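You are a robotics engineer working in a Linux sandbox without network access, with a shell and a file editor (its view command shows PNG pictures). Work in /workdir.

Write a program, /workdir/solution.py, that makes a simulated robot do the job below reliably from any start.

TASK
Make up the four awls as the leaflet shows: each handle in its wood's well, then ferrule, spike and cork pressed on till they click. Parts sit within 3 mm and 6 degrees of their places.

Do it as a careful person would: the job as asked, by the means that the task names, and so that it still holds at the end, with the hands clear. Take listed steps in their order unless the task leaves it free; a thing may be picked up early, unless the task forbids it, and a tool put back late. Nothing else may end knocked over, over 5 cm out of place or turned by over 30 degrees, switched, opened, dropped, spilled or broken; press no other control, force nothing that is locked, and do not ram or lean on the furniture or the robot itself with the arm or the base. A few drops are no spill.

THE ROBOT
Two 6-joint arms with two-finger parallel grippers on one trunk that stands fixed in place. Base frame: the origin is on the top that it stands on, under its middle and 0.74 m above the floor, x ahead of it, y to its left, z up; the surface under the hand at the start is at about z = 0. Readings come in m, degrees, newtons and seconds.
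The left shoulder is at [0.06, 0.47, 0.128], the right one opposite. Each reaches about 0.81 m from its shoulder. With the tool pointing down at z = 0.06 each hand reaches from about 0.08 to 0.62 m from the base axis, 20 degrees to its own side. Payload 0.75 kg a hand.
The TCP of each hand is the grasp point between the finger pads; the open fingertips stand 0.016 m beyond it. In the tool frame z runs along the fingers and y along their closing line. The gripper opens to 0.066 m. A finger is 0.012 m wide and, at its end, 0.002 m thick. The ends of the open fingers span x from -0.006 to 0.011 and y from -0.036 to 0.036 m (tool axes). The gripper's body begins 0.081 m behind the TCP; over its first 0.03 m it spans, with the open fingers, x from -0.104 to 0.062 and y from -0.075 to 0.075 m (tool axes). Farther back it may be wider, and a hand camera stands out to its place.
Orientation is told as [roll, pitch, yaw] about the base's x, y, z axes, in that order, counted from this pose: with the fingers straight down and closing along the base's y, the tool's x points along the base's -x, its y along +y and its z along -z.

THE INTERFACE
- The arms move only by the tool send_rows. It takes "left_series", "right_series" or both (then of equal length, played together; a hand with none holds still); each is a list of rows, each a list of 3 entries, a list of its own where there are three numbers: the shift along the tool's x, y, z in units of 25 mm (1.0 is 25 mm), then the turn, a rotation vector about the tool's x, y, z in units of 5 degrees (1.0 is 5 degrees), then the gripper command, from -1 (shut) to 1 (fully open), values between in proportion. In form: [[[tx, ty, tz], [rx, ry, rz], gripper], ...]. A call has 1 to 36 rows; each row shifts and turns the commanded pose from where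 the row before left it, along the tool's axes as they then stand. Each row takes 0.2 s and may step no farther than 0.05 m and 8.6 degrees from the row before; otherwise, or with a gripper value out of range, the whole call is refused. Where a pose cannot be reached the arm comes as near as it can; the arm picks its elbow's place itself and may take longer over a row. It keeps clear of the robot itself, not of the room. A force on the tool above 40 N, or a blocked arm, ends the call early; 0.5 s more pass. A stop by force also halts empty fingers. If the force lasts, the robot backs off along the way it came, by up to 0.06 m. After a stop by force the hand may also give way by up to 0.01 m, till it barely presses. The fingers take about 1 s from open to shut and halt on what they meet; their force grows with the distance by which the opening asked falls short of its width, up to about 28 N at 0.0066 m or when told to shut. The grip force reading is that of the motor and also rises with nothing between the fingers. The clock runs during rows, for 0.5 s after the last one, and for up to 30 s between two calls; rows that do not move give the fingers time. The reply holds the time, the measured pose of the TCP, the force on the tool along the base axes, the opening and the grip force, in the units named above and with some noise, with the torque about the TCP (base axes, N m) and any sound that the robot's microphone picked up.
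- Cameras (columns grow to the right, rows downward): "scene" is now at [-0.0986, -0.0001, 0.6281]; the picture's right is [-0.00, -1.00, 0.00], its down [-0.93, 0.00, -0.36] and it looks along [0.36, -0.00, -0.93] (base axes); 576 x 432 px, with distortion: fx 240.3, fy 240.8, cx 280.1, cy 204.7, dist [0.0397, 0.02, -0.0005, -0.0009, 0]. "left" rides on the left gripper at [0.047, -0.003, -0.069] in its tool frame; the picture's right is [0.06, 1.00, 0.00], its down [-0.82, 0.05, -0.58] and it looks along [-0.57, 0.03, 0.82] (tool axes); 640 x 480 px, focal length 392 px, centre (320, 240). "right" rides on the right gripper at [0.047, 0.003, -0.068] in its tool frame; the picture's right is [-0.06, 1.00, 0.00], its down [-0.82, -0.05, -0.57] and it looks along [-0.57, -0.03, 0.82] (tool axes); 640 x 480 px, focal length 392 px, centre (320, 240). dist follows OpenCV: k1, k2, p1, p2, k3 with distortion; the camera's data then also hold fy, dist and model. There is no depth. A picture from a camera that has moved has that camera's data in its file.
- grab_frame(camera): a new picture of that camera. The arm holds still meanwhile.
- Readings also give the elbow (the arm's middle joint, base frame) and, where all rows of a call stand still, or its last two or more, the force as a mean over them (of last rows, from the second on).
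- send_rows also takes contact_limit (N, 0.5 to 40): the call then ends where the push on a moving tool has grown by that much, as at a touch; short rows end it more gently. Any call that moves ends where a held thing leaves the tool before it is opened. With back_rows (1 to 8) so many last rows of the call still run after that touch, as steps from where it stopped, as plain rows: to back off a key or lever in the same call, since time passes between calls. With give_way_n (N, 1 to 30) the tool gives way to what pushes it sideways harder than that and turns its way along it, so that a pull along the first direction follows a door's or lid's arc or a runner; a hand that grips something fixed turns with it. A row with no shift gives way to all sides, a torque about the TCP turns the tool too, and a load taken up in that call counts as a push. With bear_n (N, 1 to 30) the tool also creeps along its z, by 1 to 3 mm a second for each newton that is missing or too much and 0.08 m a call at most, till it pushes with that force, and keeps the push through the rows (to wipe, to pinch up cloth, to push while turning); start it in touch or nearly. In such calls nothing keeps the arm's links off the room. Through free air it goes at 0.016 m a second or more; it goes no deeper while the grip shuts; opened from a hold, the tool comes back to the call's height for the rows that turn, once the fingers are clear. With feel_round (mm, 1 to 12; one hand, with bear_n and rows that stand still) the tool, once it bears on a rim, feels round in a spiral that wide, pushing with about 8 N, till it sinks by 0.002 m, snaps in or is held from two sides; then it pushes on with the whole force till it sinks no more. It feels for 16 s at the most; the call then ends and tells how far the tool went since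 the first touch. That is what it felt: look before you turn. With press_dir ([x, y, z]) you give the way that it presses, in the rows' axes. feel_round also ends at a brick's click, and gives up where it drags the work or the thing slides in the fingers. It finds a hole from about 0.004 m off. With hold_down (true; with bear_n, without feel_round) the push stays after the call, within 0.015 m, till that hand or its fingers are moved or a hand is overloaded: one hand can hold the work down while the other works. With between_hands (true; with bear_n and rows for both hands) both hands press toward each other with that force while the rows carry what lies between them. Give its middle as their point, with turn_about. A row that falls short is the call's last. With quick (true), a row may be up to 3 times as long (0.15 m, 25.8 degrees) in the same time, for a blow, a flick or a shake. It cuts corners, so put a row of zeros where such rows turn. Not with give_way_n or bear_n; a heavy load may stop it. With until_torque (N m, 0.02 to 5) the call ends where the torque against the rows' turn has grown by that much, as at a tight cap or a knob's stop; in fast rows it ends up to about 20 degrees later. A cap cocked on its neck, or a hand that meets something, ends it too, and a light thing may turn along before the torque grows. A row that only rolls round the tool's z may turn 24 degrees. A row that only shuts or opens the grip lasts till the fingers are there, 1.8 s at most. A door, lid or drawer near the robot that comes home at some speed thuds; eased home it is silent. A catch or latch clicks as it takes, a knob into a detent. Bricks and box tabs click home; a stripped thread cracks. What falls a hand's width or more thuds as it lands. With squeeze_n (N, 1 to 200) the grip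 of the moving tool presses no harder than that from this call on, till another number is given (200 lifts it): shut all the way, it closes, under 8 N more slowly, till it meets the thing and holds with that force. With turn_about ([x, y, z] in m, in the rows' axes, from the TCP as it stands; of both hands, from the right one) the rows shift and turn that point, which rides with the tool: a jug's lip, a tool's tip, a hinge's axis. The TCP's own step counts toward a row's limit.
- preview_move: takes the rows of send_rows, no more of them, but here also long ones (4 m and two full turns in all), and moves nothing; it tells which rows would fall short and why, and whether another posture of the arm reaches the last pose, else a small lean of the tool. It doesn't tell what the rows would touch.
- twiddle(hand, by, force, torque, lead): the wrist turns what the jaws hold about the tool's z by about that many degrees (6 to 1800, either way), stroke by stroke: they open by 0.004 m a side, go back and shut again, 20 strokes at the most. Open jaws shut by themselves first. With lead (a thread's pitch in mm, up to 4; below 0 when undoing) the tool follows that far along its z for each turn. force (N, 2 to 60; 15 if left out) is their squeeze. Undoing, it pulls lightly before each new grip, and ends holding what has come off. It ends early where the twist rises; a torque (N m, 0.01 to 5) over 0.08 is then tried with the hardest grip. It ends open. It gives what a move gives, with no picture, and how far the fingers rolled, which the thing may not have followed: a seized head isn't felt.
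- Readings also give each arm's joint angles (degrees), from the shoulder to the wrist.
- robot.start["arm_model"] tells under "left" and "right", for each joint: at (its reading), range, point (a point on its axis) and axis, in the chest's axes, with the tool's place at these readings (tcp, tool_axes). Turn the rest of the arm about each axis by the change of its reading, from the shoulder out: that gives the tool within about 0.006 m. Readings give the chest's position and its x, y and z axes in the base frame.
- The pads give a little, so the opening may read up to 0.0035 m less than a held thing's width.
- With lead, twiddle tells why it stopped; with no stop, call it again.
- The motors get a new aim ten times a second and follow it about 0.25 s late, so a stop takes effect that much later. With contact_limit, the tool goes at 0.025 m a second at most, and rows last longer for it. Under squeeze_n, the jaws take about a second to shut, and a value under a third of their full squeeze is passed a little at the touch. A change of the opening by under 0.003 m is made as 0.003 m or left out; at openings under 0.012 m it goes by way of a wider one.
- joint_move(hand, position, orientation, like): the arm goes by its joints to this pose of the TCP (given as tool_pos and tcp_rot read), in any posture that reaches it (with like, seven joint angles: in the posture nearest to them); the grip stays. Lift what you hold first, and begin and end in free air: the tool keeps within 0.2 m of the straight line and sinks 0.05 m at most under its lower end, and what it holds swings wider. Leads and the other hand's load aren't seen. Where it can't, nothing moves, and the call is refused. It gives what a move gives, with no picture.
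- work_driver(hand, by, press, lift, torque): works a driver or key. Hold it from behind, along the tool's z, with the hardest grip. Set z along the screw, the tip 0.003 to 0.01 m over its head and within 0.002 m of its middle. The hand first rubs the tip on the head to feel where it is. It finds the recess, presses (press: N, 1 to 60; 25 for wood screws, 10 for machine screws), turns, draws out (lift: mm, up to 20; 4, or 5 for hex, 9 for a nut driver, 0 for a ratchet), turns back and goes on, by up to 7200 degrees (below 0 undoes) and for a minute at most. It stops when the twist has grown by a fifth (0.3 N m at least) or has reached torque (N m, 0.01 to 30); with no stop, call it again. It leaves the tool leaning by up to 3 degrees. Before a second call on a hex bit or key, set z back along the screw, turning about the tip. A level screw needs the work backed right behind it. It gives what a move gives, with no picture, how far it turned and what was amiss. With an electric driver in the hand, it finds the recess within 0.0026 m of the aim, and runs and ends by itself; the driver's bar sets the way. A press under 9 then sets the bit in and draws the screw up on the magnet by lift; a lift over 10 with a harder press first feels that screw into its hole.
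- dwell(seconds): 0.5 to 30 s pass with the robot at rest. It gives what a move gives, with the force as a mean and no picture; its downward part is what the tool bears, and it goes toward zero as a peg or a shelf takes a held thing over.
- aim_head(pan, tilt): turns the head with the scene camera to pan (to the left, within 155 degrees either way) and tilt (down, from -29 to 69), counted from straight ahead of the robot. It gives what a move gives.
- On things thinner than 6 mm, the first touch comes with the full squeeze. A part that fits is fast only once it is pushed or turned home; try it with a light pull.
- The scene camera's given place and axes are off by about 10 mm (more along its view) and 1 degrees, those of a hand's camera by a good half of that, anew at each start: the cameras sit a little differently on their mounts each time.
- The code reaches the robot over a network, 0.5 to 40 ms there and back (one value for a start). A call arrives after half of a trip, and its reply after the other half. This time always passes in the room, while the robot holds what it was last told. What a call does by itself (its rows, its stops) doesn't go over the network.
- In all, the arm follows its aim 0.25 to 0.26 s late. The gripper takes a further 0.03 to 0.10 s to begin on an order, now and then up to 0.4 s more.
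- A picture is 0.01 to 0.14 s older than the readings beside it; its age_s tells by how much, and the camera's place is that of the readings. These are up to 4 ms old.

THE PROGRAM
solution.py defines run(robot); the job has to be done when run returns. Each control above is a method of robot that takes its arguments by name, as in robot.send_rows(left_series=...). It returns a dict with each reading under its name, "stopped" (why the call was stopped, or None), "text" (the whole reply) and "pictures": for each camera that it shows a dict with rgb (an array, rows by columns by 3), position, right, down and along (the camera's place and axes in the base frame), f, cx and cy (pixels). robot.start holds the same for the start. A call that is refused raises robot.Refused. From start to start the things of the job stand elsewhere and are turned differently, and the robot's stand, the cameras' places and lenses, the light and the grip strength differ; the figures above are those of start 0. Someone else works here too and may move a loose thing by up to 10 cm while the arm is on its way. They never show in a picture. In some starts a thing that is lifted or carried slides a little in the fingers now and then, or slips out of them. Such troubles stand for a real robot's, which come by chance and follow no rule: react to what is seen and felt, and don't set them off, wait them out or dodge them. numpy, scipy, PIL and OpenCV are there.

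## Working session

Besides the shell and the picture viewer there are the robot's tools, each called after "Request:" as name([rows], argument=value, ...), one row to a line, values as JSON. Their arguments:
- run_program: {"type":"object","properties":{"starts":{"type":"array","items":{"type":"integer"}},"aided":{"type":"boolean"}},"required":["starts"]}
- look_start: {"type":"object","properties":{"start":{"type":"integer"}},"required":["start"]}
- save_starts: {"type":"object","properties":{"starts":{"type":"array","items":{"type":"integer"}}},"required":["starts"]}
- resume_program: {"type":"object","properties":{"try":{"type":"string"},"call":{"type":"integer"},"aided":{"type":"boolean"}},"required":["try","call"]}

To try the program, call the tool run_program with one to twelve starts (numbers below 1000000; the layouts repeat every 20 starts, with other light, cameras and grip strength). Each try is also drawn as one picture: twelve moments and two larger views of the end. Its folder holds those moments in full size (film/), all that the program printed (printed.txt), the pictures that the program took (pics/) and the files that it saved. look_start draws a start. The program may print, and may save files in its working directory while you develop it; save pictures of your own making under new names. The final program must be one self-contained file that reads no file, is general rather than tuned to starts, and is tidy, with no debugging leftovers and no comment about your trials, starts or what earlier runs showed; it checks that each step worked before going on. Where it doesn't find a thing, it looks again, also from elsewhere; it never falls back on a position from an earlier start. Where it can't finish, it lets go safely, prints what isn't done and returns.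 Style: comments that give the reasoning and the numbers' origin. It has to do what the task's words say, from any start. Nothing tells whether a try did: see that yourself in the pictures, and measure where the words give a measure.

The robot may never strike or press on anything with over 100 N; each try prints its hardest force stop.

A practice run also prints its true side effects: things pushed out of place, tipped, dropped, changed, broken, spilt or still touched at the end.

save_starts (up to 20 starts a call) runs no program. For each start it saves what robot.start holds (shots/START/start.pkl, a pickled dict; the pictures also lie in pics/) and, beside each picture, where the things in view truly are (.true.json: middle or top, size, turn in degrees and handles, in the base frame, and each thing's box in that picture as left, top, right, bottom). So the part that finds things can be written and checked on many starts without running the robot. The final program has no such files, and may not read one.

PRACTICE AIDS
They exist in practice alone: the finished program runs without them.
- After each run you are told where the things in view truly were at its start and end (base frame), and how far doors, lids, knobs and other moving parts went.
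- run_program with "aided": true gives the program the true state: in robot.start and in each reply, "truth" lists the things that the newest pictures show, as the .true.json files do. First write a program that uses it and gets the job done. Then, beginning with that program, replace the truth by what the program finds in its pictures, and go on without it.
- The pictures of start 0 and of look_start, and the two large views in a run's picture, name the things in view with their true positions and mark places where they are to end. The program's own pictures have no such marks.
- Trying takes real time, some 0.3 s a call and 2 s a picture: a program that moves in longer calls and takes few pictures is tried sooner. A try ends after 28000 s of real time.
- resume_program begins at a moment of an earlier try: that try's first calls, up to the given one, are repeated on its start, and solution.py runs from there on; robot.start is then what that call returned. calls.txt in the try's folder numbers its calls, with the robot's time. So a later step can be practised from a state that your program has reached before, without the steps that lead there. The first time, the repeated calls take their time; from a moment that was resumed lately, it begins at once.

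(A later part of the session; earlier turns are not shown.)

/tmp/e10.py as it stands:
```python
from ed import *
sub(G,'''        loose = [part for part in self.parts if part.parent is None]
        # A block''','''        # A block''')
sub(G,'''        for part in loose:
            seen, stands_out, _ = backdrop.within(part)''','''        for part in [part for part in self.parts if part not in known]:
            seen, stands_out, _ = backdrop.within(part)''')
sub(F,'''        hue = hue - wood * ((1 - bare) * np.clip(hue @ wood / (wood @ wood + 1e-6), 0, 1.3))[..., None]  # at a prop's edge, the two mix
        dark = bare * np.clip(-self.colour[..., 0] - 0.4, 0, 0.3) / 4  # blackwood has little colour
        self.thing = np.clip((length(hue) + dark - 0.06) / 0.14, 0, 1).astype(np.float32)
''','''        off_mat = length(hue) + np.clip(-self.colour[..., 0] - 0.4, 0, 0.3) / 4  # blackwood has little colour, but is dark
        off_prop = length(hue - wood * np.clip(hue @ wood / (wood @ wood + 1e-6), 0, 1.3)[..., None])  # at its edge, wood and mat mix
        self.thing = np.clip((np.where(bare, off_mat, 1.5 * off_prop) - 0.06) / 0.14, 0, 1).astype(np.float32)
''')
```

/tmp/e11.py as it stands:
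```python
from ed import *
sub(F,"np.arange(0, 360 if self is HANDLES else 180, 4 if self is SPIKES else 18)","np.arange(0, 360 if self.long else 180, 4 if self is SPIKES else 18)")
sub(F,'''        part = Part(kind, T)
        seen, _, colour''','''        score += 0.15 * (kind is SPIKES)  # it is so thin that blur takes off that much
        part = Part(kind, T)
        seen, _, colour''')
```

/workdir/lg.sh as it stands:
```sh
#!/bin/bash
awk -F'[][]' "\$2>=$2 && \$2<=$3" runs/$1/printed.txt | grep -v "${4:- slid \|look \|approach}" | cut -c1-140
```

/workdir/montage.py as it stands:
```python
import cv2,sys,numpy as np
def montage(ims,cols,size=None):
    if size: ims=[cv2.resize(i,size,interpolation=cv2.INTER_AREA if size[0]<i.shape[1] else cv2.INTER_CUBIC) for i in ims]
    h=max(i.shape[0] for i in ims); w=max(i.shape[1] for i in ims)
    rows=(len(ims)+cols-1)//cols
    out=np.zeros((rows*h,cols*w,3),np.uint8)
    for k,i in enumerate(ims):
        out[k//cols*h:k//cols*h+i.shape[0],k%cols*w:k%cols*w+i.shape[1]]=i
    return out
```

```bash
cd /workdir && cat src/f_find.py
```

```text
# ---------------------------------------------------------------- finding things

def props_among(bodies):
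    """The rack and the block: a fallen part may lie on these, or lean on them."""
    return [body for body in bodies if body.shape in (RACK, BLOCK)]


def ground(props, places):
    """The height of the table, or of the prop that stands there. What merely touches a prop's side is not on it."""
    heights = np.zeros(places.shape[:-1])
    for body in props:
        over = body.shape.solids[0].distance(apply(inverse(body.world), places * [1, 1, 0] + 0.01 * UP)) < -1.5 * MM
        heights[over] = RACK_HEIGHT if body.shape is RACK else BLOCK_HEIGHT
    return heights


LEEWAY = 0.014  # the fingers open this much wider than a part on their way to it and from it


class Kind:
    """What a sort of thing is like. Measures are given in mm along its axis, from its foot.

    colour: the middle and half the range of what Backdrop measures on it. areas: the least and the
    most that it covers in a view (square mm). balls: (station, radius) of balls that cover it.
    lying: the slope of its axis (degrees) when on its side.
    station, width: where it is gripped, and the opening that is read there. entry, home: the height
    over the handle's foot at which its foot meets the awl (or the well), and at which it is seated.
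    pinches: (station, width) of the places at which a long part can be pinched off the table."""

    def __init__(self, name, shape, colour, areas, balls=(), lying=None, station=0, width=0, entry=0, home=0, pinches=()):
        self.name, self.shape, self.colour, self.areas, self.lying = name, shape, np.array(colour), areas, lying
        self.balls = np.array([[0, 0, s, r] for s, r in balls]).reshape(-1, 4) * MM
        self.station, self.width, self.entry, self.home = np.array([station, width, entry, home]) * MM
        self.middle = np.vstack(shape.pieces).mean(0)
        self.opening = self.width + LEEWAY
        self.pinches, self.long = np.array(pinches) * MM, bool(pinches)

    def laid(self, place, azimuth, slope):
        """Touching the table, with its middle over a place and its axis rising toward the azimuth by the slope."""
        R = about(Z, azimuth) @ about(Y, np.pi / 2 - slope)
        return pose([*(place - R @ self.middle)[:2], -self.shape.lowest(pose(R=R))], R)

    def on_side(self, place, azimuth):
        return self.laid(place, azimuth, self.lying * DEG)

    def toppled(self, eye, point, azimuth, props):
        """How it rests on its side among props, with its middle on the line of sight through a point:
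        it takes the slope at which its middle can sink lowest."""
        ray = (point - eye) / (point - eye)[2]
        heights, slopes = np.arange(55, 0, -1) * MM, np.radians(np.arange(-60, 61))[:, None]
        places = eye + np.outer(heights - eye[2], ray)
        below = ground(props, places[:, None] + np.arange(-60, 61)[:, None] * MM * heading(azimuth))
        radius, station = (self.shape.flank - [0, self.middle[2]]).T
        out, up = station * np.cos(slopes) + radius * np.sin(slopes), station * np.sin(slopes) - radius * np.cos(slopes)
        lifts = (below[:, np.round(out / MM).astype(int) + 60] - up).max(2)  # by place and slope
        lifts = lifts[np.argmax(lifts.min(1) >= heights)]
        R = about(Z, azimuth) @ about(Y, np.pi / 2 - slopes[lifts.argmin(), 0])
        return pose(eye + (lifts.min() - eye[2]) * ray - R @ self.middle, R)

    def rests(self, picture, pixel, fallen, props, like=None):
        """The poses in which it can rest with its middle at a pixel, as it was laid out or else after a fall.
        Corks are laid out on their sides, all else upright. With like, only those in line with that pose, in finer steps."""
        if self is HOLDER:
            place = picture.on_level(pixel, self.middle[2]) * [1, 1, 0]
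            return [pose(place, about(Z, a)) for a in np.radians(np.arange(-90, 90, 8))]
        step = (4 if self is SPIKES else 18) * DEG
        azimuths = np.arange(0, np.pi * (1 + self.long), step)
        if like is not None:
            azimuths = azimuth_of(like[:3, 2]) + np.add.outer([0, np.pi], step * np.linspace(-2, 2, 17)).ravel()
        level = ground(props, picture.on_level(pixel[None], RACK_HEIGHT + self.shape.radius))[0]
        if fallen == (self is CORKS):
            return [pose(picture.on_level(pixel, level + self.middle[2]) - self.middle)]
        place = picture.on_level(pixel, level + self.shape.radius)
        if not self.long:
            return [shifted(self.on_side(place, a), level * UP) for a in azimuths]
        # Seen along its length, a spike cannot be told from a fleck on the mat.
        poses = [self.toppled(picture.eye, place, a, props) for a in azimuths]
        return [T for T in poses if self is HANDLES or like is not None or abs(T[:3, 2] @ unit(place - picture.eye)) < 0.85]


HANDLES = Kind("handle", HANDLE, [(0, 0.5, 0), (0.8, 0.4, 0.5)], (500, 9000),
               [(12, 18.5), (28, 18.5), (44, 14.5), (60, 13), (74, 9)], -10, 75, 11.5, 22.2, 0,
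               [(22, 33), (55, 21), (75, 11.5)])
FERRULES = Kind("ferrule", FERRULE, [(-0.15, 0.33, -0.4), (0.37, 0.08, 0.24)], (50, 900), [(7, 10.5)], 0, 9, 15.8, 80, 66)
SPIKES = Kind("spike", SPIKE, [(0, 0.2, 0), (1, 0.2, 0.2)], (100, 900), [(s, 4) for s in range(2, 92, 8)], 0, 40, 3.7, 80, 56,
              [(s, 3.7) for s in range(7, 80, 17)])
CORKS = Kind("cork", CORK, [(0.54, 0.34, -0.24), (0.26, 0.08, 0.08)], (120, 1300), [(6, 10.5), (18, 10)], -3, 16, 14.6, 148, 133)
STEPS = (HANDLES, FERRULES, SPIKES, CORKS)  # in the leaflet's order
HOLDER = Kind("spike block", BLOCK, [(0.55, 0.38, -0.28), (0.3, 0.12, 0.12)], (4500, 20000))
# The words on the labels, and each wood's colour as Backdrop measures it.
WOODS = {"BLACKWOOD": (-0.7, 0.21, -0.02), "BOXWOOD": (0.54, 0.37, -0.57), "PADAUK": (0.25, 0.9, -0.2),
         "PURPLEHEART": (-0.22, 0.63, 0.37)}
TABLE_LO, TABLE_HI = np.array([-0.1, -0.5]), np.array([0.68, 0.56])  # the part of the table that the arms reach


class Part(Body):
    """A thing of the job. Its parent is the hand that holds it, or the block or handle that it sits in."""

    def __init__(self, kind, T, parent=None, wood=None):
        super().__init__(kind.shape, T, parent)
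        self.kind, self.wood, self.seated, self.clicked, self.wedged = kind, wood, False, False, False
        self.hold = None  # its pose in the hand, as gripped
        self.makeshift = False  # whether it was pinched just anyhow, to be laid down where it can be gripped
        self.range = 0  # how far off the camera was that placed it; a poor view counts as farther
        self.presses = self.shifts = 0  # how often it has been pressed with the full force, and moved for want of a grip
        self.doubts = 0  # how many pictures in a row have not shown it where it should be

    @property
    def middle(self):
        return apply(self.world, self.kind.middle)

    @property
    def slope(self):
        return float(np.pi / 2 - angle_between(self.world[:3, 2], UP))

    @property
    def on_end(self):
        return abs(self.slope) > 75 * DEG

    def fits(self, opening):
        """Whether shut fingers that read this opening can have it between them."""
        width = self.kind.width
        return opening > width / 2 if self.makeshift else abs(opening - width) < min(2.5 * MM, width / 2)

    def turned_over(self):
        return self.T @ pose(self.shape.height * UP, about(Y, np.pi))

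    def balls(self, T):
        return np.c_[apply(T, self.kind.balls[:, :3]), self.kind.balls[:, 3]]

    def attach(self, parent):
        T, self.parent = self.world, parent
        self.world = T

    def settle(self, eye, props):
        """Puts it exactly on what it rests on."""
        azimuth, level = azimuth_of(self.T[:3, 2]), ground(props, self.middle[None])[0] * UP
        if self.kind is HOLDER:
            self.T = pose(self.middle * [1, 1, 0], about(Z, azimuth_of(self.T[:3, 0])))
        elif self.on_end:
            self.T = shifted(self.kind.laid(self.middle, azimuth, np.sign(self.slope) * np.pi / 2), level)
        elif self.kind.long:
            self.T = self.kind.toppled(eye, self.middle, azimuth, props)
        else:
            self.T = shifted(self.kind.on_side(self.middle, azimuth), level)

    def fit_on_table(self, picture, blockers):
        """Lays its outline on the picture's edges. A cork is tried both ways round, the block also at places along its length.
        A spike's streaks of gloss pass for edges anywhere along it, so it may only move sideways."""
        guesses, results, props = [self.T], [], props_among(blockers)
        if self.kind is HOLDER:
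            guesses += [self.T @ pose([0, shift * MM, 0]) for shift in (-20, -10, 10, 20)]
        if self.kind is CORKS:
            guesses.append(self.turned_over())
        for self.T in guesses:
            self.settle(picture.eye, props)
            scale = picture.f * MM / length(self.middle - picture.eye)  # pixels per mm
            reaches = (10,) * (self.kind is HOLDER) + (max(4, 2 * scale), 3, 2, 2)
            for _ in range(2 if self.kind is HANDLES and not self.on_end else 1):  # its slope depends on its place
                doubt, axes = spread([4, 4, 0.6], [0.5, 0.5, 10]), about(Z, azimuth_of(self.T[:3, 2]))
                if self.kind is SPIKES:
                    doubt = spread([0.3, 2, 0.3], [5, 0.5, 2], axes, self.middle - self.T[:3, 3])
                elif not self.on_end:
                    doubt = spread([4, 4, 0.6], [5, 3 if self.kind is HANDLES else 1.5, 12], axes)
                [quality], _ = fit([(picture, self)], [(self, self.T, doubt)], blockers, reaches)
                self.settle(picture.eye, props)
            results.append((quality, self.T))
        quality, self.T = max(results, key=lambda result: result[0].closeness)
        return quality._replace(share=quality.share + 0.15 * (self.kind is SPIKES))  # its underside mirrors the mat


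class Backdrop:
    """Sorts a picture's pixels into bare table, known bodies, and what stands out from the table. With props,
    these count as table too, so that what has fallen on them stands out."""

    def __init__(self, picture, bodies, balls, props):
        self.picture, self.props = picture, props
        grid = np.stack(np.meshgrid(*[np.arange(1.5, n, 4) for n in picture.size]), -1)
        spots = picture.on_level(grid.reshape(-1, 2), 0)
        rays = unit(picture.rays(grid.reshape(-1, 2)))
        free = (rays[:, 2] < -0.35) & ((spots[:, :2] > TABLE_LO) & (spots[:, :2] < TABLE_HI)).all(1)
        for *centre, radius in balls:
            free &= length(np.cross(rays, centre - picture.eye)) > radius
        bare = np.ones_like(free)
        for body in bodies:
            cells = bare if body in props else free
            cells[cells] = ~body.hides(picture.eye, spots[cells])
        self.free, bare = (cv2.resize(cv2.erode(cells.reshape(grid.shape[:2]).astype(np.uint8), np.ones((3, 3), np.uint8)),
                                      tuple(picture.size), interpolation=cv2.INTER_NEAREST) for cells in (free, bare))
        # Brightness of red, and red and blue against green, as logarithms: shadows leave the last two alone.
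        shade = np.log(cv2.GaussianBlur(picture.rgb, (0, 0), 0.8) + 10)
        colour = shade[..., [0, 0, 2]] - shade[..., 1:2] * np.float32([0, 1, 1])
        mat, wood = (np.median(colour[where][::7], 0) if where.any() else np.zeros(3)
                     for where in (self.free & bare > 0, self.free > bare))
        self.colour, wood = colour - mat, (wood - mat)[1:]
        hue = self.colour[..., 1:]
        off_mat = length(hue) + np.clip(-self.colour[..., 0] - 0.4, 0, 0.3) / 4  # blackwood has little colour, but is dark
        mix = np.clip(hue @ wood / (wood @ wood + 1e-6), 0, 1.3)  # at a prop's edge, wood and mat mix
        off_prop = length(hue - wood * mix[..., None])
        self.thing = np.clip((np.where(bare, off_mat, 1.5 * off_prop) - 0.06) / 0.14, 0, 1).astype(np.float32)

    def window(self, shape, T, margin):
        pixels, depth = self.picture.project(apply(T, np.vstack(shape.pieces)))
        corner = np.floor(pixels.min(0)).astype(int) - margin
        return corner, np.ceil(pixels.max(0)).astype(int) + margin - corner

    def crop(self, image, corner, size):
        return cv2.warpAffine(image, np.c_[np.eye(2), -corner], tuple(size), flags=cv2.INTER_NEAREST)

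    def match(self, shape, T, reach):
        """Slides the silhouette over the picture. The score is how much it covers of things, less how
        much there is of them in a rim around it. Returns the best score and the pose for it."""
        corner, size = self.window(shape, T, 6)
        inside = self.picture.silhouette(shape, T, corner, size)
        rim = cv2.dilate(inside, np.ones((11, 11), np.uint8)) - cv2.dilate(inside, np.ones((3, 3), np.uint8))
        free = self.crop(self.free, corner - reach, size + 2 * reach).astype(np.float32)
        thing = self.crop(self.thing, corner - reach, size + 2 * reach) * free
        (inner, seen), (outer, rim_seen) = [[cv2.matchTemplate(image, mask.astype(np.float32), cv2.TM_CCORR) / mask.sum()
                                             for image in (thing, free)] for mask in (inside, rim)]
        score = inner / np.maximum(seen, 0.75) - outer / np.maximum(rim_seen, 0.3) - 0.1 * (1 - seen)
        _, best, _, at = cv2.minMaxLoc(score)
        middle = apply(T, np.vstack(shape.pieces).mean(0))
        return best, shifted(T, self.picture.on_level(self.picture.project(middle)[0] + at - reach, middle[2]) - middle)

    def within(self, body):
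        """The share of the body that is in view, how much of that stands out, and its colour."""
        corner, size = self.window(body.shape, body.world, 2)
        if size.max() > 2000:
            return 0, 0, np.zeros(3)
        inside = self.picture.silhouette(body.shape, body.world, corner, size) > 0
        seen = inside & (self.crop(self.free, corner, size) > 0)
        if not seen.any():
            return 0, 0, np.zeros(3)
        thing, colour = (self.crop(image, corner, size)[seen] for image in (self.thing, self.colour))
        return seen.sum() / inside.sum(), thing.mean(), np.median(colour, 0)

    def lengthwise(self, T, blockers):
        """Shifts a spike along itself, or turns it end for end, to suit how wide it stands out at each millimetre.
        Returns the pose, and how clearly that way round is the better one: an end in plain view counts 1.5 to 2."""
        stations, aside = np.arange(-25, 118) * MM, np.arange(-4.5, 5, 0.5)[:, None] * MM
        axis = apply(T, np.outer(stations, UP))
        pixels = self.picture.project(axis[:, None] + aside * unit(np.cross(T[:3, 2], T[:3, 3] - self.picture.eye)))[0]
        shown = self.picture.inside(pixels).all(1) & self.picture.sample(pixels, self.free)[:, 5:-5].all(1)
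        for body in props_among(blockers):
            shown &= ~body.hides(self.picture.eye, axis)
        if shown[25:-25].sum() < 20:
            return T, 0
        width = self.picture.sample(pixels, self.thing).sum(1)
        width /= np.median(width[25:-25][shown[25:-25]]) + 1e-6
        shifts, (radius, station), ways = np.arange(-20, 21) * MM, SPIKE.flank.T, []
        for way, along in ((pose(), stations), (pose(SPIKE.height * UP, about(Y, np.pi)), SPIKE.height - stations)):
            # Blur makes its taper look less thin than it is.
            misses = (np.interp(along - shifts[:, None], station, (radius / SPIKE.radius) ** 0.7, 0, 0) - width) ** 2 @ shown
            k = (misses + (shifts / 0.03) ** 2).argmin()
            ways.append((misses[k], T @ way @ pose(shifts[k] * UP)))
        (less, T), (more, _) = sorted(ways, key=lambda way: way[0])
        return T, more - less

    def explain(self, body):
        mask = self.picture.silhouette(body.shape, body.world, np.zeros(2), self.picture.size)
        self.free[cv2.dilate(mask, np.ones((5, 5), np.uint8)) > 0] = 0

    def blobs(self):
        """Middles, half sizes (pixels) and areas (square mm, across the line of sight) of what stands out."""
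        mask = ((self.thing > 0.7) & (self.free > 0)).astype(np.uint8)
        mask = cv2.morphologyEx(mask, cv2.MORPH_OPEN, np.ones((3, 3), np.uint8))
        _, _, stats, middles = cv2.connectedComponentsWithStats(mask)
        for box, middle in zip(stats[1:], middles[1:]):
            place = self.picture.on_level(middle, 0.01)
            area = box[4] * (self.picture.project(place)[1] / self.picture.f / MM) ** 2
            if area > 50 and self.in_range(place if area < 1000 else self.picture.on_level(middle, 0.035), self.picture.eye):
                yield middle, box[2:4] // 2, area

    @staticmethod
    def in_range(places, eye):
        """Small parts are told apart up to 0.45 m away, and looking down by 35 degrees or more."""
        return length(places - eye) < min(0.45, eye[2] / np.sin(35 * DEG))

    def recognise(self, kind, fallen, pixel, reach, blockers):
        """Tries a thing near a pixel. Returns a merit and the thing, if silhouette, colour and edges
        agree. The mat's own pale flecks score up to 0.7 as small parts."""
        T, clarity = None, 1
        for reach in (reach, 12, 4) if fallen and kind.long else (reach,):  # how it rests depends on where it is found
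            guesses = kind.rests(self.picture, pixel, fallen, self.props, T)
            score, T = max((self.match(kind.shape, T, reach) for T in guesses), key=lambda result: result[0])
            if score < 0.25:
                return 0, None
            if kind is SPIKES:  # it is so thin that blur takes something off its score
                score, (T, clarity) = score + 0.15, self.lengthwise(T, blockers)
            pixel = self.picture.project(apply(T, kind.middle))[0]
        part = Part(kind, T)
        seen, _, colour = self.within(part)
        if seen < 0.65 or clarity < 1 or score < (0.68 if kind in (FERRULES, CORKS) else 0.55) + (1 - seen) / 2:
            return 0, None
        if (np.abs(colour - kind.colour[0]) > 1.8 * kind.colour[1]).any():
            return 0, None
        quality = part.fit_on_table(self.picture, blockers)
        if kind is HANDLES:  # light changes the brightness more than the hue
            misfit, part.wood = min((length((colour - WOODS[wood]) * [0.5, 1, 1]), wood) for wood in WOODS)
            if misfit > 0.3:
                return 0, None
        part.range = length(part.middle - self.picture.eye) + 1 - seen
        part.dbg = (score, seen, colour, quality)  #D
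        least = 0.9 if kind is HOLDER else 0.6  # slid along its length, the block still has 0.8 of its edges right
        return (score + quality.closeness, part) if quality.share > least and score + quality.share > 1.45 else (0, None)

    def discover(self, options, blockers):
        """The things that explain the blobs. The largest go first, since they may touch smaller ones.
        Each option is a kind, whether it has fallen, and a handicap if that is unlikely."""
        found, tried = [], []
        while len(tried) < 30:
            fresh = [blob for blob in self.blobs() if all(length(blob[0] - other) > 2 for other in tried)]
            if not fresh:
                break
            pixel, half, area = max(fresh, key=lambda blob: blob[2])
            tried.append(pixel)
            best, thing = 1.1, None
            for kind, fallen, handicap in options:
                # A ferrule can pass for a cork; no other kinds are mistaken for each other.
                rival = not thing or thing.kind in (kind, CORKS)
                if rival and kind.areas[0] < area < kind.areas[1] and not (handicap and best > 1.6):
                    merit, part = self.recognise(kind, fallen, pixel, 4 + half // 2, blockers + found)
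                    if merit - handicap > best:
                        best, thing = merit - handicap, part
                        part.range += handicap
            if thing:
                found.append(thing)
                self.explain(thing)
        return found


def lettering(word, size):
    ink = cv2.putText(np.zeros((120, 900), np.uint8), word, (10, 90), cv2.FONT_HERSHEY_SIMPLEX, 3, 255, 12)
    x, y, width, height = cv2.boundingRect(ink)
    return cv2.resize(ink[y:y + height, x:x + width].astype(np.float32), size, interpolation=cv2.INTER_AREA)


def read_labels(picture, rack, blockers):
    """For each well, how like each wood's name its label is; zeros where the label is not in clear view."""
    likeness = np.zeros((4, 4))
    x, y = np.meshgrid(*[np.arange(half - 0.8 * MM, 0.8 * MM - half, -0.25 * MM) for half in LABEL_HALF], indexing="ij")
    for k, well in enumerate(WELLS):
        points = apply(rack.T, well + np.c_[x.ravel() + LABEL_AT[0], y.ravel(), 0 * x.ravel()])
        pixels, depth = picture.project(points)
        hidden = any(body.hides(picture.eye, points[::7]).any() for body in blockers)
        if picture.inside(pixels).all() and depth.max() < 0.36 and not hidden:  # a pixel is then under a millimetre
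            grey = picture.sample(pixels.reshape(*x.shape, 2)).mean(2)
            ink = np.clip(1 - grey / np.percentile(grey, 85), 0, 1)
            columns, rows = (np.flatnonzero(inked >= 0.4 * inked.max()) for inked in (ink.max(0), ink.mean(1)))
            ink = cv2.GaussianBlur(ink[rows[0]:rows[-1] + 1, columns[0]:columns[-1] + 1], (0, 0), 1)
            for j, word in enumerate(WOODS):
                model = cv2.GaussianBlur(lettering(word, ink.shape[::-1]), (0, 0), 2)
                likeness[k, j] = cv2.matchTemplate(ink, model, cv2.TM_CCOEFF_NORMED)[0, 0]
    return likeness


def find_rack(picture):
    """The rack and the leaflet behind it, roughly, from the head's picture: the rack is the bar of pale
    wood that best fills a box of its size. Returns None if there is none."""
    cell = 2 * MM
    x, y = np.meshgrid(np.arange(0.6, 0.05, -cell), np.arange(0.45, -0.45, -cell), indexing="ij")
    shade = np.log(picture.sample(picture.project(np.stack([x, y, 0 * x + RACK_HEIGHT], -1))[0]) + 8)
    red, green, _ = np.moveaxis(shade - np.median(shade, (0, 1)), -1, 0)
    wood = np.clip((red - green) / 0.4, 0, 1) * np.clip(red / 0.6, 0, 1)
    down, across = (np.mgrid[:185, :185] - 92) * cell
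    results = []
    for yaw in np.radians(np.arange(-20, 21, 2)):
        beyond = np.maximum(np.abs(across * np.cos(yaw) - down * np.sin(yaw)) - 0.145,
                            np.abs(across * np.sin(yaw) + down * np.cos(yaw)) - 0.04)
        inside, rim = beyond < 0, (beyond >= 0) & (beyond < 0.02)
        _, score, _, (u, v) = cv2.minMaxLoc(cv2.filter2D(wood, -1, inside / inside.sum() - rim / rim.sum()))
        results.append((score, pose([x[v, u], y[v, u], RACK_HEIGHT], about(Z, yaw))))
    score, T = max(results, key=lambda result: result[0])
    rack = Body(RACK, T)
    rack.T = picture.search(rack, [], 10, [T @ pose([0.012, 0, 0], about(Z, a * DEG)) for a in (-2, 0, 2)], blur=1.2)[1]
    leaflet = Body(LEAFLET, pose([0.16, 0, -RACK_HEIGHT]), rack)
    guesses = [leaflet.world @ pose(R=about(Z, a * DEG)) for a in range(-8, 9, 2)]
    sure, leaflet.world = picture.search(leaflet, [], 50, guesses, blur=2)
    for body in (rack, leaflet):
        level = body.world.copy()
        level[2, 3] = RACK_HEIGHT if body is rack else 0
        reaches = (3, 2, 2) if body is rack else (6, 4, 3, 2, 2)
        fit([(picture, body)], [(body, level, spread([20, 20, 0.1], [0.1, 0.1, 3]))], [], reaches)
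    return (rack.T, leaflet.T) if score > 0.3 and sure > 0.5 else None
```

```bash
cd /workdir && cat dev.py e11.py e10.py devhook.py pv.py | cut -c1-160; ./lg.sh 045_start75 560 660
```

```text
import pickle, glob, json, sys, time
from montage import *
exec(''.join(open(f).read() for f in sorted(glob.glob('/workdir/src/[a-y]_*.py'))))
exec(open('/workdir/devhook.py').read())
np.set_printoptions(precision=2, suppress=True, linewidth=190, floatmode='fixed')
TW=np.array([1e3,1e3,1e3,57.3,57.3,57.3])
def overlay(pic,bodies,blockers,crop=None,zoom=1,gain=1.0,flip=True):
    im=np.clip(pic.rgb[:,:,::-1]*gain,0,255).astype('u1'); o=np.zeros(2)
    if crop is not None:
        (u,v),h=crop; u=int(np.clip(u,h,pic.size[0]-h)); v=int(np.clip(v,h,pic.size[1]-h)); im=im[v-h:v+h,u-h:u+h]; o=np.array([u-h,v-h])
    im=cv2.resize(im,None,fx=zoom,fy=zoom,interpolation=cv2.INTER_CUBIC)
    for b,col in zip(bodies,[(0,0,255),(0,255,0),(255,0,255),(255,255,0),(0,255,255)]*9):
        for u in pic.outline(b,blockers)[1]: cv2.circle(im,tuple(int(round(a)) for a in (u-o+.5)*zoom-.5),1 if zoom>2 else 0,col,-1)
    return im[::-1,::-1].copy() if flip else im
def logpic(e):
    hand=Body(finger_shape(e['opening']),e['hand']); cam=Body(None,e['cam'],hand); return Picture(e['shot'],cam),hand
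def section(pic,T,half,z0,z1,res=8,gain=1.0):
    z=T[:3,2]; x=unit(np.cross(z,pic.eye-T[:3,3]))
    u,v=np.meshgrid(np.arange(-half*res,half*res+1)/res,np.arange(z1*res,z0*res-1,-1)/res)
    P=T[:3,3]+u[...,None]*MM*x+v[...,None]*MM*z; px=pic.project(P)[0].astype('f4')
    return np.clip(cv2.remap(pic.rgb,px[...,0],px[...,1],cv2.INTER_CUBIC)[:,:,::-1]*gain,0,255).astype('u1')
def hcat(ims):
    h=max(i.shape[0] for i in ims); return np.hstack([np.pad(i,((0,h-i.shape[0]),(0,4),(0,0))) for i in ims])
def sets():
    return {int(f.split('start')[1].split('/')[0]):pickle.load(open(f,'rb')) for f in sorted(glob.glob('/workdir/runs/02[01]*/pics.pkl'))}
KN={k.name:k for k in (HANDLES,FERRULES,SPIKES,CORKS,HOLDER)}
def rundir(d): return d if '/' in d else '/workdir/runs/'+d
def load(d,n=None,log=False):
    """job at the last checkpoint at or before call n; with log, it can replay on"""
    d=rundir(d); ck=pickle.load(open(d+'/checks.pkl','rb')); k=max(x for x in ck if n is None or x<=n)
    class Start: start={}
    r=Logged(None,pickle.load(open(d+'/log.pkl','rb')),k) if log else Logged(Start,n=k)
    job=r.job=thaw(ck[k],r); return job
def replay(d,n):
    """the job just after it has dealt with call n"""
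    job=load(d,n,True); job.robot.stop_at=n+1; DEV['most']=99
    try: job.work()
    except Abort as e: print('stopped',e)
    return job
def shot(job,log,n):
    """puts the job's arm in the state of picture n of a log, and returns arm and picture"""
    name,kw,rep=log[n]; arm=job.bench.arms[kw['camera']=='right']
    for a in job.bench.arms: a.take(log[max(k for k in log if k<n and 'left_opening' in log[k][2])][2]); a.correct(None)
    class R:
        pending=None; 
        def grab_frame(self,camera):
            r=dict(rep); r['pictures']={k:dict(s,rgb=cv2.imdecode(np.frombuffer(s['rgb'],'u1'),1) if isinstance(s['rgb'],bytes) else s['rgb']) for k,s in rep['p
    R.n=n; old=arm.robot; arm.robot=R(); pic=arm.picture(); arm.robot=old
    job.bench.calibration.update(arm,pic,job.bench.blockers(arm)); return arm,pic
def getlog(d): return pickle.load(open(rundir(d)+'/log.pkl','rb'))
def frames(log,first=0): return [n for n in log if n>=first and log[n][0]=='grab_frame' and log[n][1]['camera']!='scene']
Bench.missed=set(); Part.wedged=False; Bench.labels=property(lambda s: Body(LABELS,np.eye(4),s.rack), lambda s,v: None)
Bench.leaflet_fits=[]; Planner.margin=0; Part.shifts=0; Part.makeshift=False
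# drops handles and spikes on purpose, and forces makeshift pinches
def run(robot):
    rng = np.random.default_rng(int(robot.start['left_tool_pos'][0] * 1e4 + robot.start['right_tool_pos'][1] * -1e7) + SEED)
    DEV['most'] = 30; drops = {}; send, take, fetch, rate, makeshift = Arm.send, Job.take, Job.fetch, Planner.rate, Planner.choose_makeshift
    def _take(self, arm, part, T, opening):
        k = part.kind.name; DEV['drop'] = None
        if part.kind.long and part.on_end and drops.get(k, 0) < 3 and not part.shifts and rng.random() < 0.8:
            drops[k] = drops.get(k, 0) + 1; DEV['drop'] = part.middle[2] + rng.uniform(0.038, 0.05) + 0.012 * (part.kind is SPIKES)
        return take(self, arm, part, T, opening)
    def _send(self, commands, **o):
        if self.held and DEV.get('drop'):
            z = apply(self.pose_at(np.array(commands)) @ self.held.T, self.held.kind.middle)[:, 2]
            if z.max() > DEV['drop']:
                k = int(np.argmax(z > DEV['drop'])) + 1; DEV['drop'] = None
                send(self, commands[:k]); self.set_opening(self.opening + 0.03)
                note('DROPPED', self.held.kind.name, self.held.middle / MM)
                self.slide(0.04 * UP)
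                self.send([self.sent] * 4); self.set_opening(0)
                raise Setback('dropped on purpose')
        return send(self, commands, **o)
    def _fetch(self, plan):
        if plan.part.kind.long and not plan.part.on_end and not plan.part.shifts and not plan.part.parent and not getattr(plan.part, 'forced', 0) > 1:
            plan.part.forced = getattr(plan.part, 'forced', 0) + 1; plan = plan._replace(arm=None)
        return fetch(self, plan)
    def _makeshift(self, part):
        def noisy(self, *a):
            costs, T = rate(self, *a); return costs + rng.uniform(0, 14), T
        Planner.rate = noisy
        try: return makeshift(self, part)
        finally: Planner.rate = rate
    Arm.send, Job.take, Job.fetch, Planner.choose_makeshift = _send, _take, _fetch, _makeshift
    def body(job):
        job.bench.draw_back(); job.bench.prepare(); job.persist(lambda: job.survey(25), 3)
        for kind in STEPS[:3]: job.persist(lambda: job.advance(kind), 12)
        for arm in job.bench.arms: job.room.park(arm)
        print('Not done:', [u for u in job.undone() if 'cork' not in u])
    dev_run(robot, body)
SEED = 3
# drops parts on purpose, to practise the recovery
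def run(robot):
    rng = np.random.default_rng(int(robot.start['left_tool_pos'][0] * 1e4 + robot.start['right_tool_pos'][1] * -1e7) + SEED)
    DEV['most'] = 30; drops = {}; send, take = Arm.send, Job.take
    def _take(self, arm, part, T, opening):
        k = part.kind.name; DEV['drop'] = None
        if drops.get(k, 0) < 1 and rng.random() < 0.6:
            drops[k] = drops.get(k, 0) + 1; DEV['drop'] = part.middle[2] + rng.uniform(0.038, 0.05)
        return take(self, arm, part, T, opening)
    def _send(self, commands, **o):
        if self.held and DEV.get('drop'):
            z = apply(self.pose_at(np.array(commands)) @ self.held.T, self.held.kind.middle)[:, 2]
            if z.max() > DEV['drop']:
                k = int(np.argmax(z > DEV['drop'])) + 1; DEV['drop'] = None
                send(self, commands[:k]); self.set_opening(self.opening + 0.03)
                note('DROPPED', self.held.kind.name, self.held.middle / MM)
                if self.held.kind.long: self.slide(0.04 * UP)
                self.send([self.sent] * 4); self.set_opening(0)
                raise Setback('dropped on purpose')
        return send(self, commands, **o)
    Arm.send, Job.take = _send, _take
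    dev_run(robot, lambda job: job.run())
SEED = 3


# ======== development only ========
import pickle, time, sys, os, traceback, io, base64
np.set_printoptions(precision=1, suppress=True, linewidth=190, floatmode='fixed')
TW = np.array([1e3, 1e3, 1e3, 57.3, 57.3, 57.3])
DEV = {}
def note(*a):
    r = DEV.get('robot')
    print('[%d]' % r.n if r else '', *[('%.2f' % x if isinstance(x, (float, np.floating)) else x) for x in a], flush=True)
def draw(pic, bodies, blockers, gain=None):
    im = np.clip(pic.rgb[:, :, ::-1] * (gain or min(2.5, 215 / np.percentile(pic.rgb, 95))), 0, 255).astype('u1')
    for b in bodies:
        col = (0, 0, 255) if isinstance(b, Part) and b.kind is HANDLES else (255, 0, 255) if isinstance(b, Part) else (0, 255, 0)
        px = np.round(pic.outline(b, blockers)[1]).astype(int); im[px[:, 1], px[:, 0]] = col
    return im[::-1, ::-1].copy()
def _names(): return {k: v for k, v in globals().items() if isinstance(v, (type, Kind, Turned, Compound)) and k[0] != '_' and k[0].isupper() and k != 'Rotation'
def freeze(o):
    ids = {id(v): k for k, v in _names().items()}
    class P(pickle.Pickler):
        def persistent_id(self, x): return 'robot' if isinstance(x, Logged) else ids.get(id(x))
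    f = io.BytesIO(); P(f).dump(o); return f.getvalue()
def thaw(data, robot):
    class U(pickle.Unpickler):
        def persistent_load(self, k): return robot if k == 'robot' else globals()[k]
    return U(io.BytesIO(data)).load()
class Abort(BaseException): pass
class Logged:
    """Logs every call; replays a log when there is no real robot."""
    def __init__(self, robot, replay=None, n=0):
        self.real, self.replay, self.n = robot, replay, n
        self.log = {}; self.start = self.last = robot.start if robot else replay[n][2]; self.Refused = getattr(robot, 'Refused', KeyError); self.spent = 0
        self.log[n] = ('start', {}, {k: v for k, v in self.start.items()}); self.checks = {}; self.truth = []; self.pending = None; self.job = None; self.stop_a
    def flush(self):
        if self.pending and self.job and self.real:
            n, arm, pic = self.pending; b = self.job.bench
            cv2.imwrite('o%04d.png' % n, draw(pic, [arm.hand, b.rack] + b.parts, b.blockers(arm)), [cv2.IMWRITE_PNG_COMPRESSION, 1])
            for t in self.truth if self.checks else []:
                k = [k for k in STEPS if k.name in t['name']]; key = (t['name'], *np.round(t['centre'], 2))
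                if k and key not in DEV.setdefault('odd', []) and min([length(p.middle - t['centre']) for p in b.of_kind(k[0])], default=1) > 0.022:
                    DEV['odd'].append(key); note('TRUTH unmodelled', t['name'], np.array(t['centre']) * 1e3, t['tilt'])
        self.pending = None
    def check(self):
        self.checks[self.n] = freeze(self.job)
    def __getattr__(self, name):
        def call(**kw):
            self.flush(); n = self.n + 1
            if self.real is None:
                if n not in self.replay or self.replay[n][0] != name or n == self.stop_at: raise Abort(n, name)
                rep = self.replay[n][2]
                for s in rep.get('pictures', {}).values():
                    if isinstance(s['rgb'], bytes): s['rgb'] = cv2.imdecode(np.frombuffer(s['rgb'], 'u1'), 1)
            else:
                t = time.time()
                try: rep = getattr(self.real, name)(**kw)
                except self.Refused as e:
                    note('REFUSED', name, e); raise
                self.spent += time.time() - t
                small = dict(rep); small['pictures'] = {k: dict(s, rgb=cv2.imencode('.png', s['rgb'])[1].tobytes()) for k, s in (rep.get('pictures') or {}).item
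                self.log[n] = (name, kw, small)
            self.n = n
            if name != 'grab_frame': self.last = rep
            elif rep.get('truth'): self.truth = rep['truth']
            if rep.get('stopped') or rep.get('heard'): note('!!', rep.get('stopped'), rep.get('heard'))
            return rep
        return call
_picture, _advance, _recover = Arm.picture, Job.advance, Job.recover
def _pic(self):
    p = _picture(self); self.robot.pending = (self.robot.n, self, p); DEV['pic'] = p; DEV['arm'] = self; return p
def _adv(self, kind, early=False):
    self.robot.check(); return _advance(self, kind, early)
def _rec(self):
    DEV['setbacks'] = DEV.get('setbacks', 0) + 1
    if DEV['setbacks'] > DEV.get('most', 8): raise Abort('too many setbacks')
    return _recover(self)
Arm.picture, Job.advance, Job.recover = _pic, _adv, _rec
def dev_run(robot, body, state=None, n=0):
    robot = Logged(robot, n=n); t0 = time.time(); c0 = time.process_time()
    job = robot.job = thaw(state, robot) if state else Job(robot)
    try: body(job)
    except (Exception, Abort): traceback.print_exc(file=sys.stdout)
    finally:
        robot.flush(); robot.check(); pickle.dump(robot.checks, open('checks.pkl', 'wb')); pickle.dump(robot.log, open('log.pkl', 'wb'))
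        print('spent %.0f of %.0f s, cpu %.0f, calls %d, t %.0f' % (robot.spent, time.time() - t0, time.process_time() - c0, robot.n, robot.last['t'])); print('
import sys,glob,cv2,numpy as np
from montage import *
run=sys.argv[1]; ims=[]; have=sorted(int(f[-8:-4]) for f in glob.glob('/workdir/runs/%s/o[0-9]*.png'%run))
for n in sys.argv[2:]:
    k=max(h for h in have if h<=int(n)); im=cv2.imread('/workdir/runs/%s/o%04d.png'%(run,k)); cv2.putText(im,'[%d]'%k,(5,20),0,0.6,(0,0,255),2); ims.append(im)
cv2.imwrite('v/m.png',montage(ims,min(3 if len(ims)>4 else 2,len(ims))))
[562] DROPPED spike [ 335.2 -186.5   89.2]
[565] SETBACK dropped on purpose
[567] forget spike [ 334.4 -187.1  128.7]
[572] vacancy spike [322.9 -56.1 113.6] 0
[572] vacancy spike [323.2  73.2 113.7] 0
[572] vacancy spike [323.0   8.7 113.7] 0
[572] vacancy spike [323.5 136.6 113.7] 0
[572] vacancy spike [ 339.9 -185.6   54.0] 0.88
[572] block [ 363.1 -241.2   13.2] 23.60 [  0.8   0.7   1.0 136.0   0.9]
[572] costs [3.5 4.1 2.8 2.9] 1
[572] plan spike [ 387.8 -301.5   53.6] right 2.75 35 to [323.5 136.6]
[575] base 0.62 part 0.06 [ -0.8 -62.2   5.9] [-0.8 -3.8]
[575] see spike 0.06
[575] SETBACK the spike was not seen
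[578] costs [3.5 4.1 3.6 2.9] 1
[578] plan spike [ 339.6 -185.9   53.9] right 2.89 35 to [323.5 136.6]
[581] base 0.77 part 0.50 [ 0.2 59.9  6.2] [1.2 0.2]
[581] see spike 0.50
[583] base 0.68 part 0.42 [ 0.2 59.9  6.2] [1.2 0.2]
[583] see spike 0.68
[584] trim [ 0.4 -2.2  0.2]
[585] trim [ 1.0 -0.3  1.8]
[587] grip spike 0.00
[589] SETBACK the fingers missed the spike
[592] costs [3.5 4.1 3.6 3.9] 1
[592] plan spike [ 355.0 -223.9   54.0] right 3.47 35 to [323.5 136.6]
[596] base 0.73 part 0.94 [-0.0 20.0  6.0] [-0.1  0.0]
[596] see spike 0.94
[598] base 0.84 part 0.85 [ 0.0 20.0  6.0] [-0.2  0.1]
[598] see spike 0.85
[599] trim [ 0.7 -0.8  0.3]
[600] grip spike 3.70
[603] held 0.92 [-0.3 -0.7 -1.1 -0.5  0.1 -0.0]
[603] stop True [323.5 136.6  66.1] [ 0.0 -0.0  1.0] 1.00 q [66.2 53.6 42.0  1.6 52.1 -1.8]
[603] TRUTH unmodelled steel spike [ 367.0 -209.0   30.0] 90
[606] base [  0.9  96.4 -22.5] [0.2 0.1]
[606] held 0.92 [-0.3 -0.8 -1.0 -0.4  0.2  0.0]
[608] base [  0.8  95.8 -22.3] [0.2 0.2]
[608] held 0.94 [-0.3 -1.0 -1.2 -0.5  0.2  0.0]
[608] line up [0.7 0.7 3.7] axis [0.1 0.5]
[610] base [  1.0  96.2 -22.3] [0.2 0.3]
[610] held 0.90 [-0.3 -0.9 -1.2 -0.5  0.1  0.0]
[610] line up [0.8 1.3 0.5] axis [-0.0  0.2]
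[611] trimmed [-0.4 -1.1  1.5]
[612] trimmed [-0.1 -0.2  3.0]
[613] felt [-0.2 -1.3  0.8] [1.2, 2.6, -0.4]
[613] dipped 0 0.00 [-0.2 -1.3 -5.2] [1.2, 2.6, -0.4]
[614] held 0.90 [-0.1  0.1 -0.3 -0.1  0.1  0.0]
[614] dipped seen [-0.1 -0.2 -4.3] 4.00
[615] lowered [ 0.3 -0.0  6.5] [-0.7, -2.1, -1.5]
[616] felt [-0.4 -0.3  9.3] [1.3, 3.6, 0.6]
[617] felt [0.2 0.4 9.0] [-3.8, -6.4, -2.3]
[618] felt [ 0.4 -0.2  9.4] [-3.1, -8.1, -2.7]
[622] base 0.84 part 0.91 [ 0.0  0.0 56.0] [-0.0  0.1]
[622] see spike 0.91
[622] press plan left 0.28 0.00
[622] press plan right 1.33 40.00
[626] base 0.87 part 0.94 [-0.1  0.0 56.0] [-0.2  0.6]
[626] see spike 0.94
[628] base 0.90 part 0.94 [-0.1  0.0 56.0] [-0.2  0.5]
[628] see spike 0.94
[629] trim [-0.8  0.0  0.9]
[630] grip spike 2.10
[631] press 3 [ 0.1  0.1 -0.3] [1.6, -3.4, 11.2] 0.00 False
[632] press 6 [ 0.2 -0.0 -0.4] [0.8, -0.7, 12.7] 0.00 False
[633] !! None snap
[633] press 9 [-0.1  0.0 -1.5] [0.8, -1.1, 17.4] 0.00 True
[637] base 0.91 part 0.96 [ 0.1  0.1 56.0] [-0.2  0.1]
[637] see spike 0.96
[637] costs [3.8 1.7 1.5] 1
[637] plan spike [ 340.1 -184.8   53.8] right 1.51 20 to [323.3  73.3]
[641] base 0.63 part 0.06 [ 0.2 59.9  6.2] [1.2 0.2]
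[641] see spike 0.06
[641] SETBACK the spike was not seen
[644] costs [3.9 1.7 2.1] 1
[644] plan spike [ 387.9 -300.4   53.5] right 1.67 20 to [323.3  73.3]
[647] base 0.60 part 0.16 [ -0.8 -62.2   5.9] [-0.8 -3.8]
[647] see spike 0.16
[647] SETBACK the spike was not seen
[650] costs [3.9 2.5 2.1] 1
[650] plan spike [ 337.9 -186.8   53.9] right 2.08 20 to [323.3  73.3]
[654] base 0.56 part 0.14 [ 0.2 59.9  6.2] [1.2 0.2]
[654] see spike 0.14
[654] SETBACK the spike was not seen
[657] costs [3.9 2.5 2.7] 1
[657] plan spike [ 386.7 -300.4   53.2] right 2.52 20 to [323.3  73.3]
[660] block [ 362.2 -240.9   13.2] 24.13 [  0.8   0.9   1.0 129.0   0.9]
[660] base 0.66 part 0.45 [ -0.8 -62.2   5.9] [-0.8 -3.8]
[660] see spike 0.45
[660] forget spike [ 387.5 -301.2   54.1]
[660] SETBACK the spike was not seen
```

```bash
cd /workdir && ./lg.sh 045_start75 470 561 | head -90; ./py pv.py 045_start75 572 575 581 583 641 647
```

```text
[470] base 0.94 part 0.94 [ -0.1 -59.9   6.0] [ 0.0 -0.2]
[470] see spike 0.94
[472] base 0.91 part 0.96 [ -0.1 -60.0   5.9] [-0.2  0.0]
[472] see spike 0.96
[473] trim [1.2 0.8 0.1]
[474] trim [0.3 0.2 0.5]
[475] grip spike 3.40
[478] DROPPED spike [ 381.2 -303.3   99.4]
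[481] SETBACK dropped on purpose
[483] forget spike [ 380.4 -302.9  139.5]
[488] vacancy spike [ 386.9 -294.7   54.3] 0.30
[488] TRUTH unmodelled steel spike [ 409.0 -288.0   30.0] 90
[491] vacancy spike [ 387.6 -301.3   54.1] 0.70
[494] vacancy spike [322.9 -56.1 113.6] 0.44
[494] vacancy spike [323.0   8.7 113.7] 0
[494] vacancy spike [ 386.7 -295.8   53.6] 0
[498] vacancy spike [323.2  73.2 113.7] 0
[498] vacancy spike [323.5 136.6 113.7] 0
[502] vacancy spike [ 386.6 -294.8   54.3] 0.35
[506] vacancy spike [323.5 136.6 113.7] 0
[512] vacancy spike [323.2  73.2 113.7] 0
[512] vacancy spike [323.0   8.7 113.7] 0
[512] vacancy spike [323.5 136.6 113.7] 0
[516] vacancy spike [ 386.6 -295.9   53.6] 0
[519] vacancy spike [ 388.0 -294.7   53.9] 0.57
[522] vacancy spike [322.9 -56.1 113.6] 0.48
[522] vacancy spike [323.2  73.2 113.7] 0
[522] vacancy spike [323.0   8.7 113.7] 0
[526] costs [2.3 4.0 2.3] 1
[526] plan spike [ 371.6 -258.1   53.6] right 2.27 35 to [323.5 136.6]
[530] vacancy spike [ 387.4 -295.6   54.5] 0.17
[530] base 0.95 part 0.94 [  0.0 -20.0   6.0] [-0.1  0.0]
[530] see spike 0.94
[532] base 0.90 part 0.92 [  0.1 -20.1   6.0] [-0.2  0.2]
[532] see spike 0.92
[533] trim [0.1 0.1 1.1]
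[534] grip spike 3.70
[537] DROPPED spike [ 368.1 -271.2  104.1]
[540] SETBACK dropped on purpose
[542] forget spike [ 367.9 -271.1  143.1]
[547] vacancy spike [ 386.9 -295.1   54.2] 0.30
[547] new spike None [ 317.6 -306.4    2.5] 0.00 [ 1.1  1.0  1.1 75.0  0.9]
[550] vacancy spike [ 371.1 -259.1   54.1] 0.24
[550] vacancy spike [ 387.6 -301.3   53.9] 0.82
[550] costs [2.3 3.5 4.1 2.8] 1
[550] plan spike [ 339.6 -185.6   54.2] right 2.31 35 to [323.5 136.6]
[553] base 0.77 part 0.89 [-0.0 60.0  6.0] [-0.1  0.1]
[553] see spike 0.89
[555] base 0.80 part 0.90 [ 0.0 60.1  6.0] [-0.1 -0.0]
[555] see spike 0.90
[556] trim [ 0.9 -0.4  1.6]
[557] trim [ 0.0 -1.2 -0.6]
[559] grip spike 3.50
```

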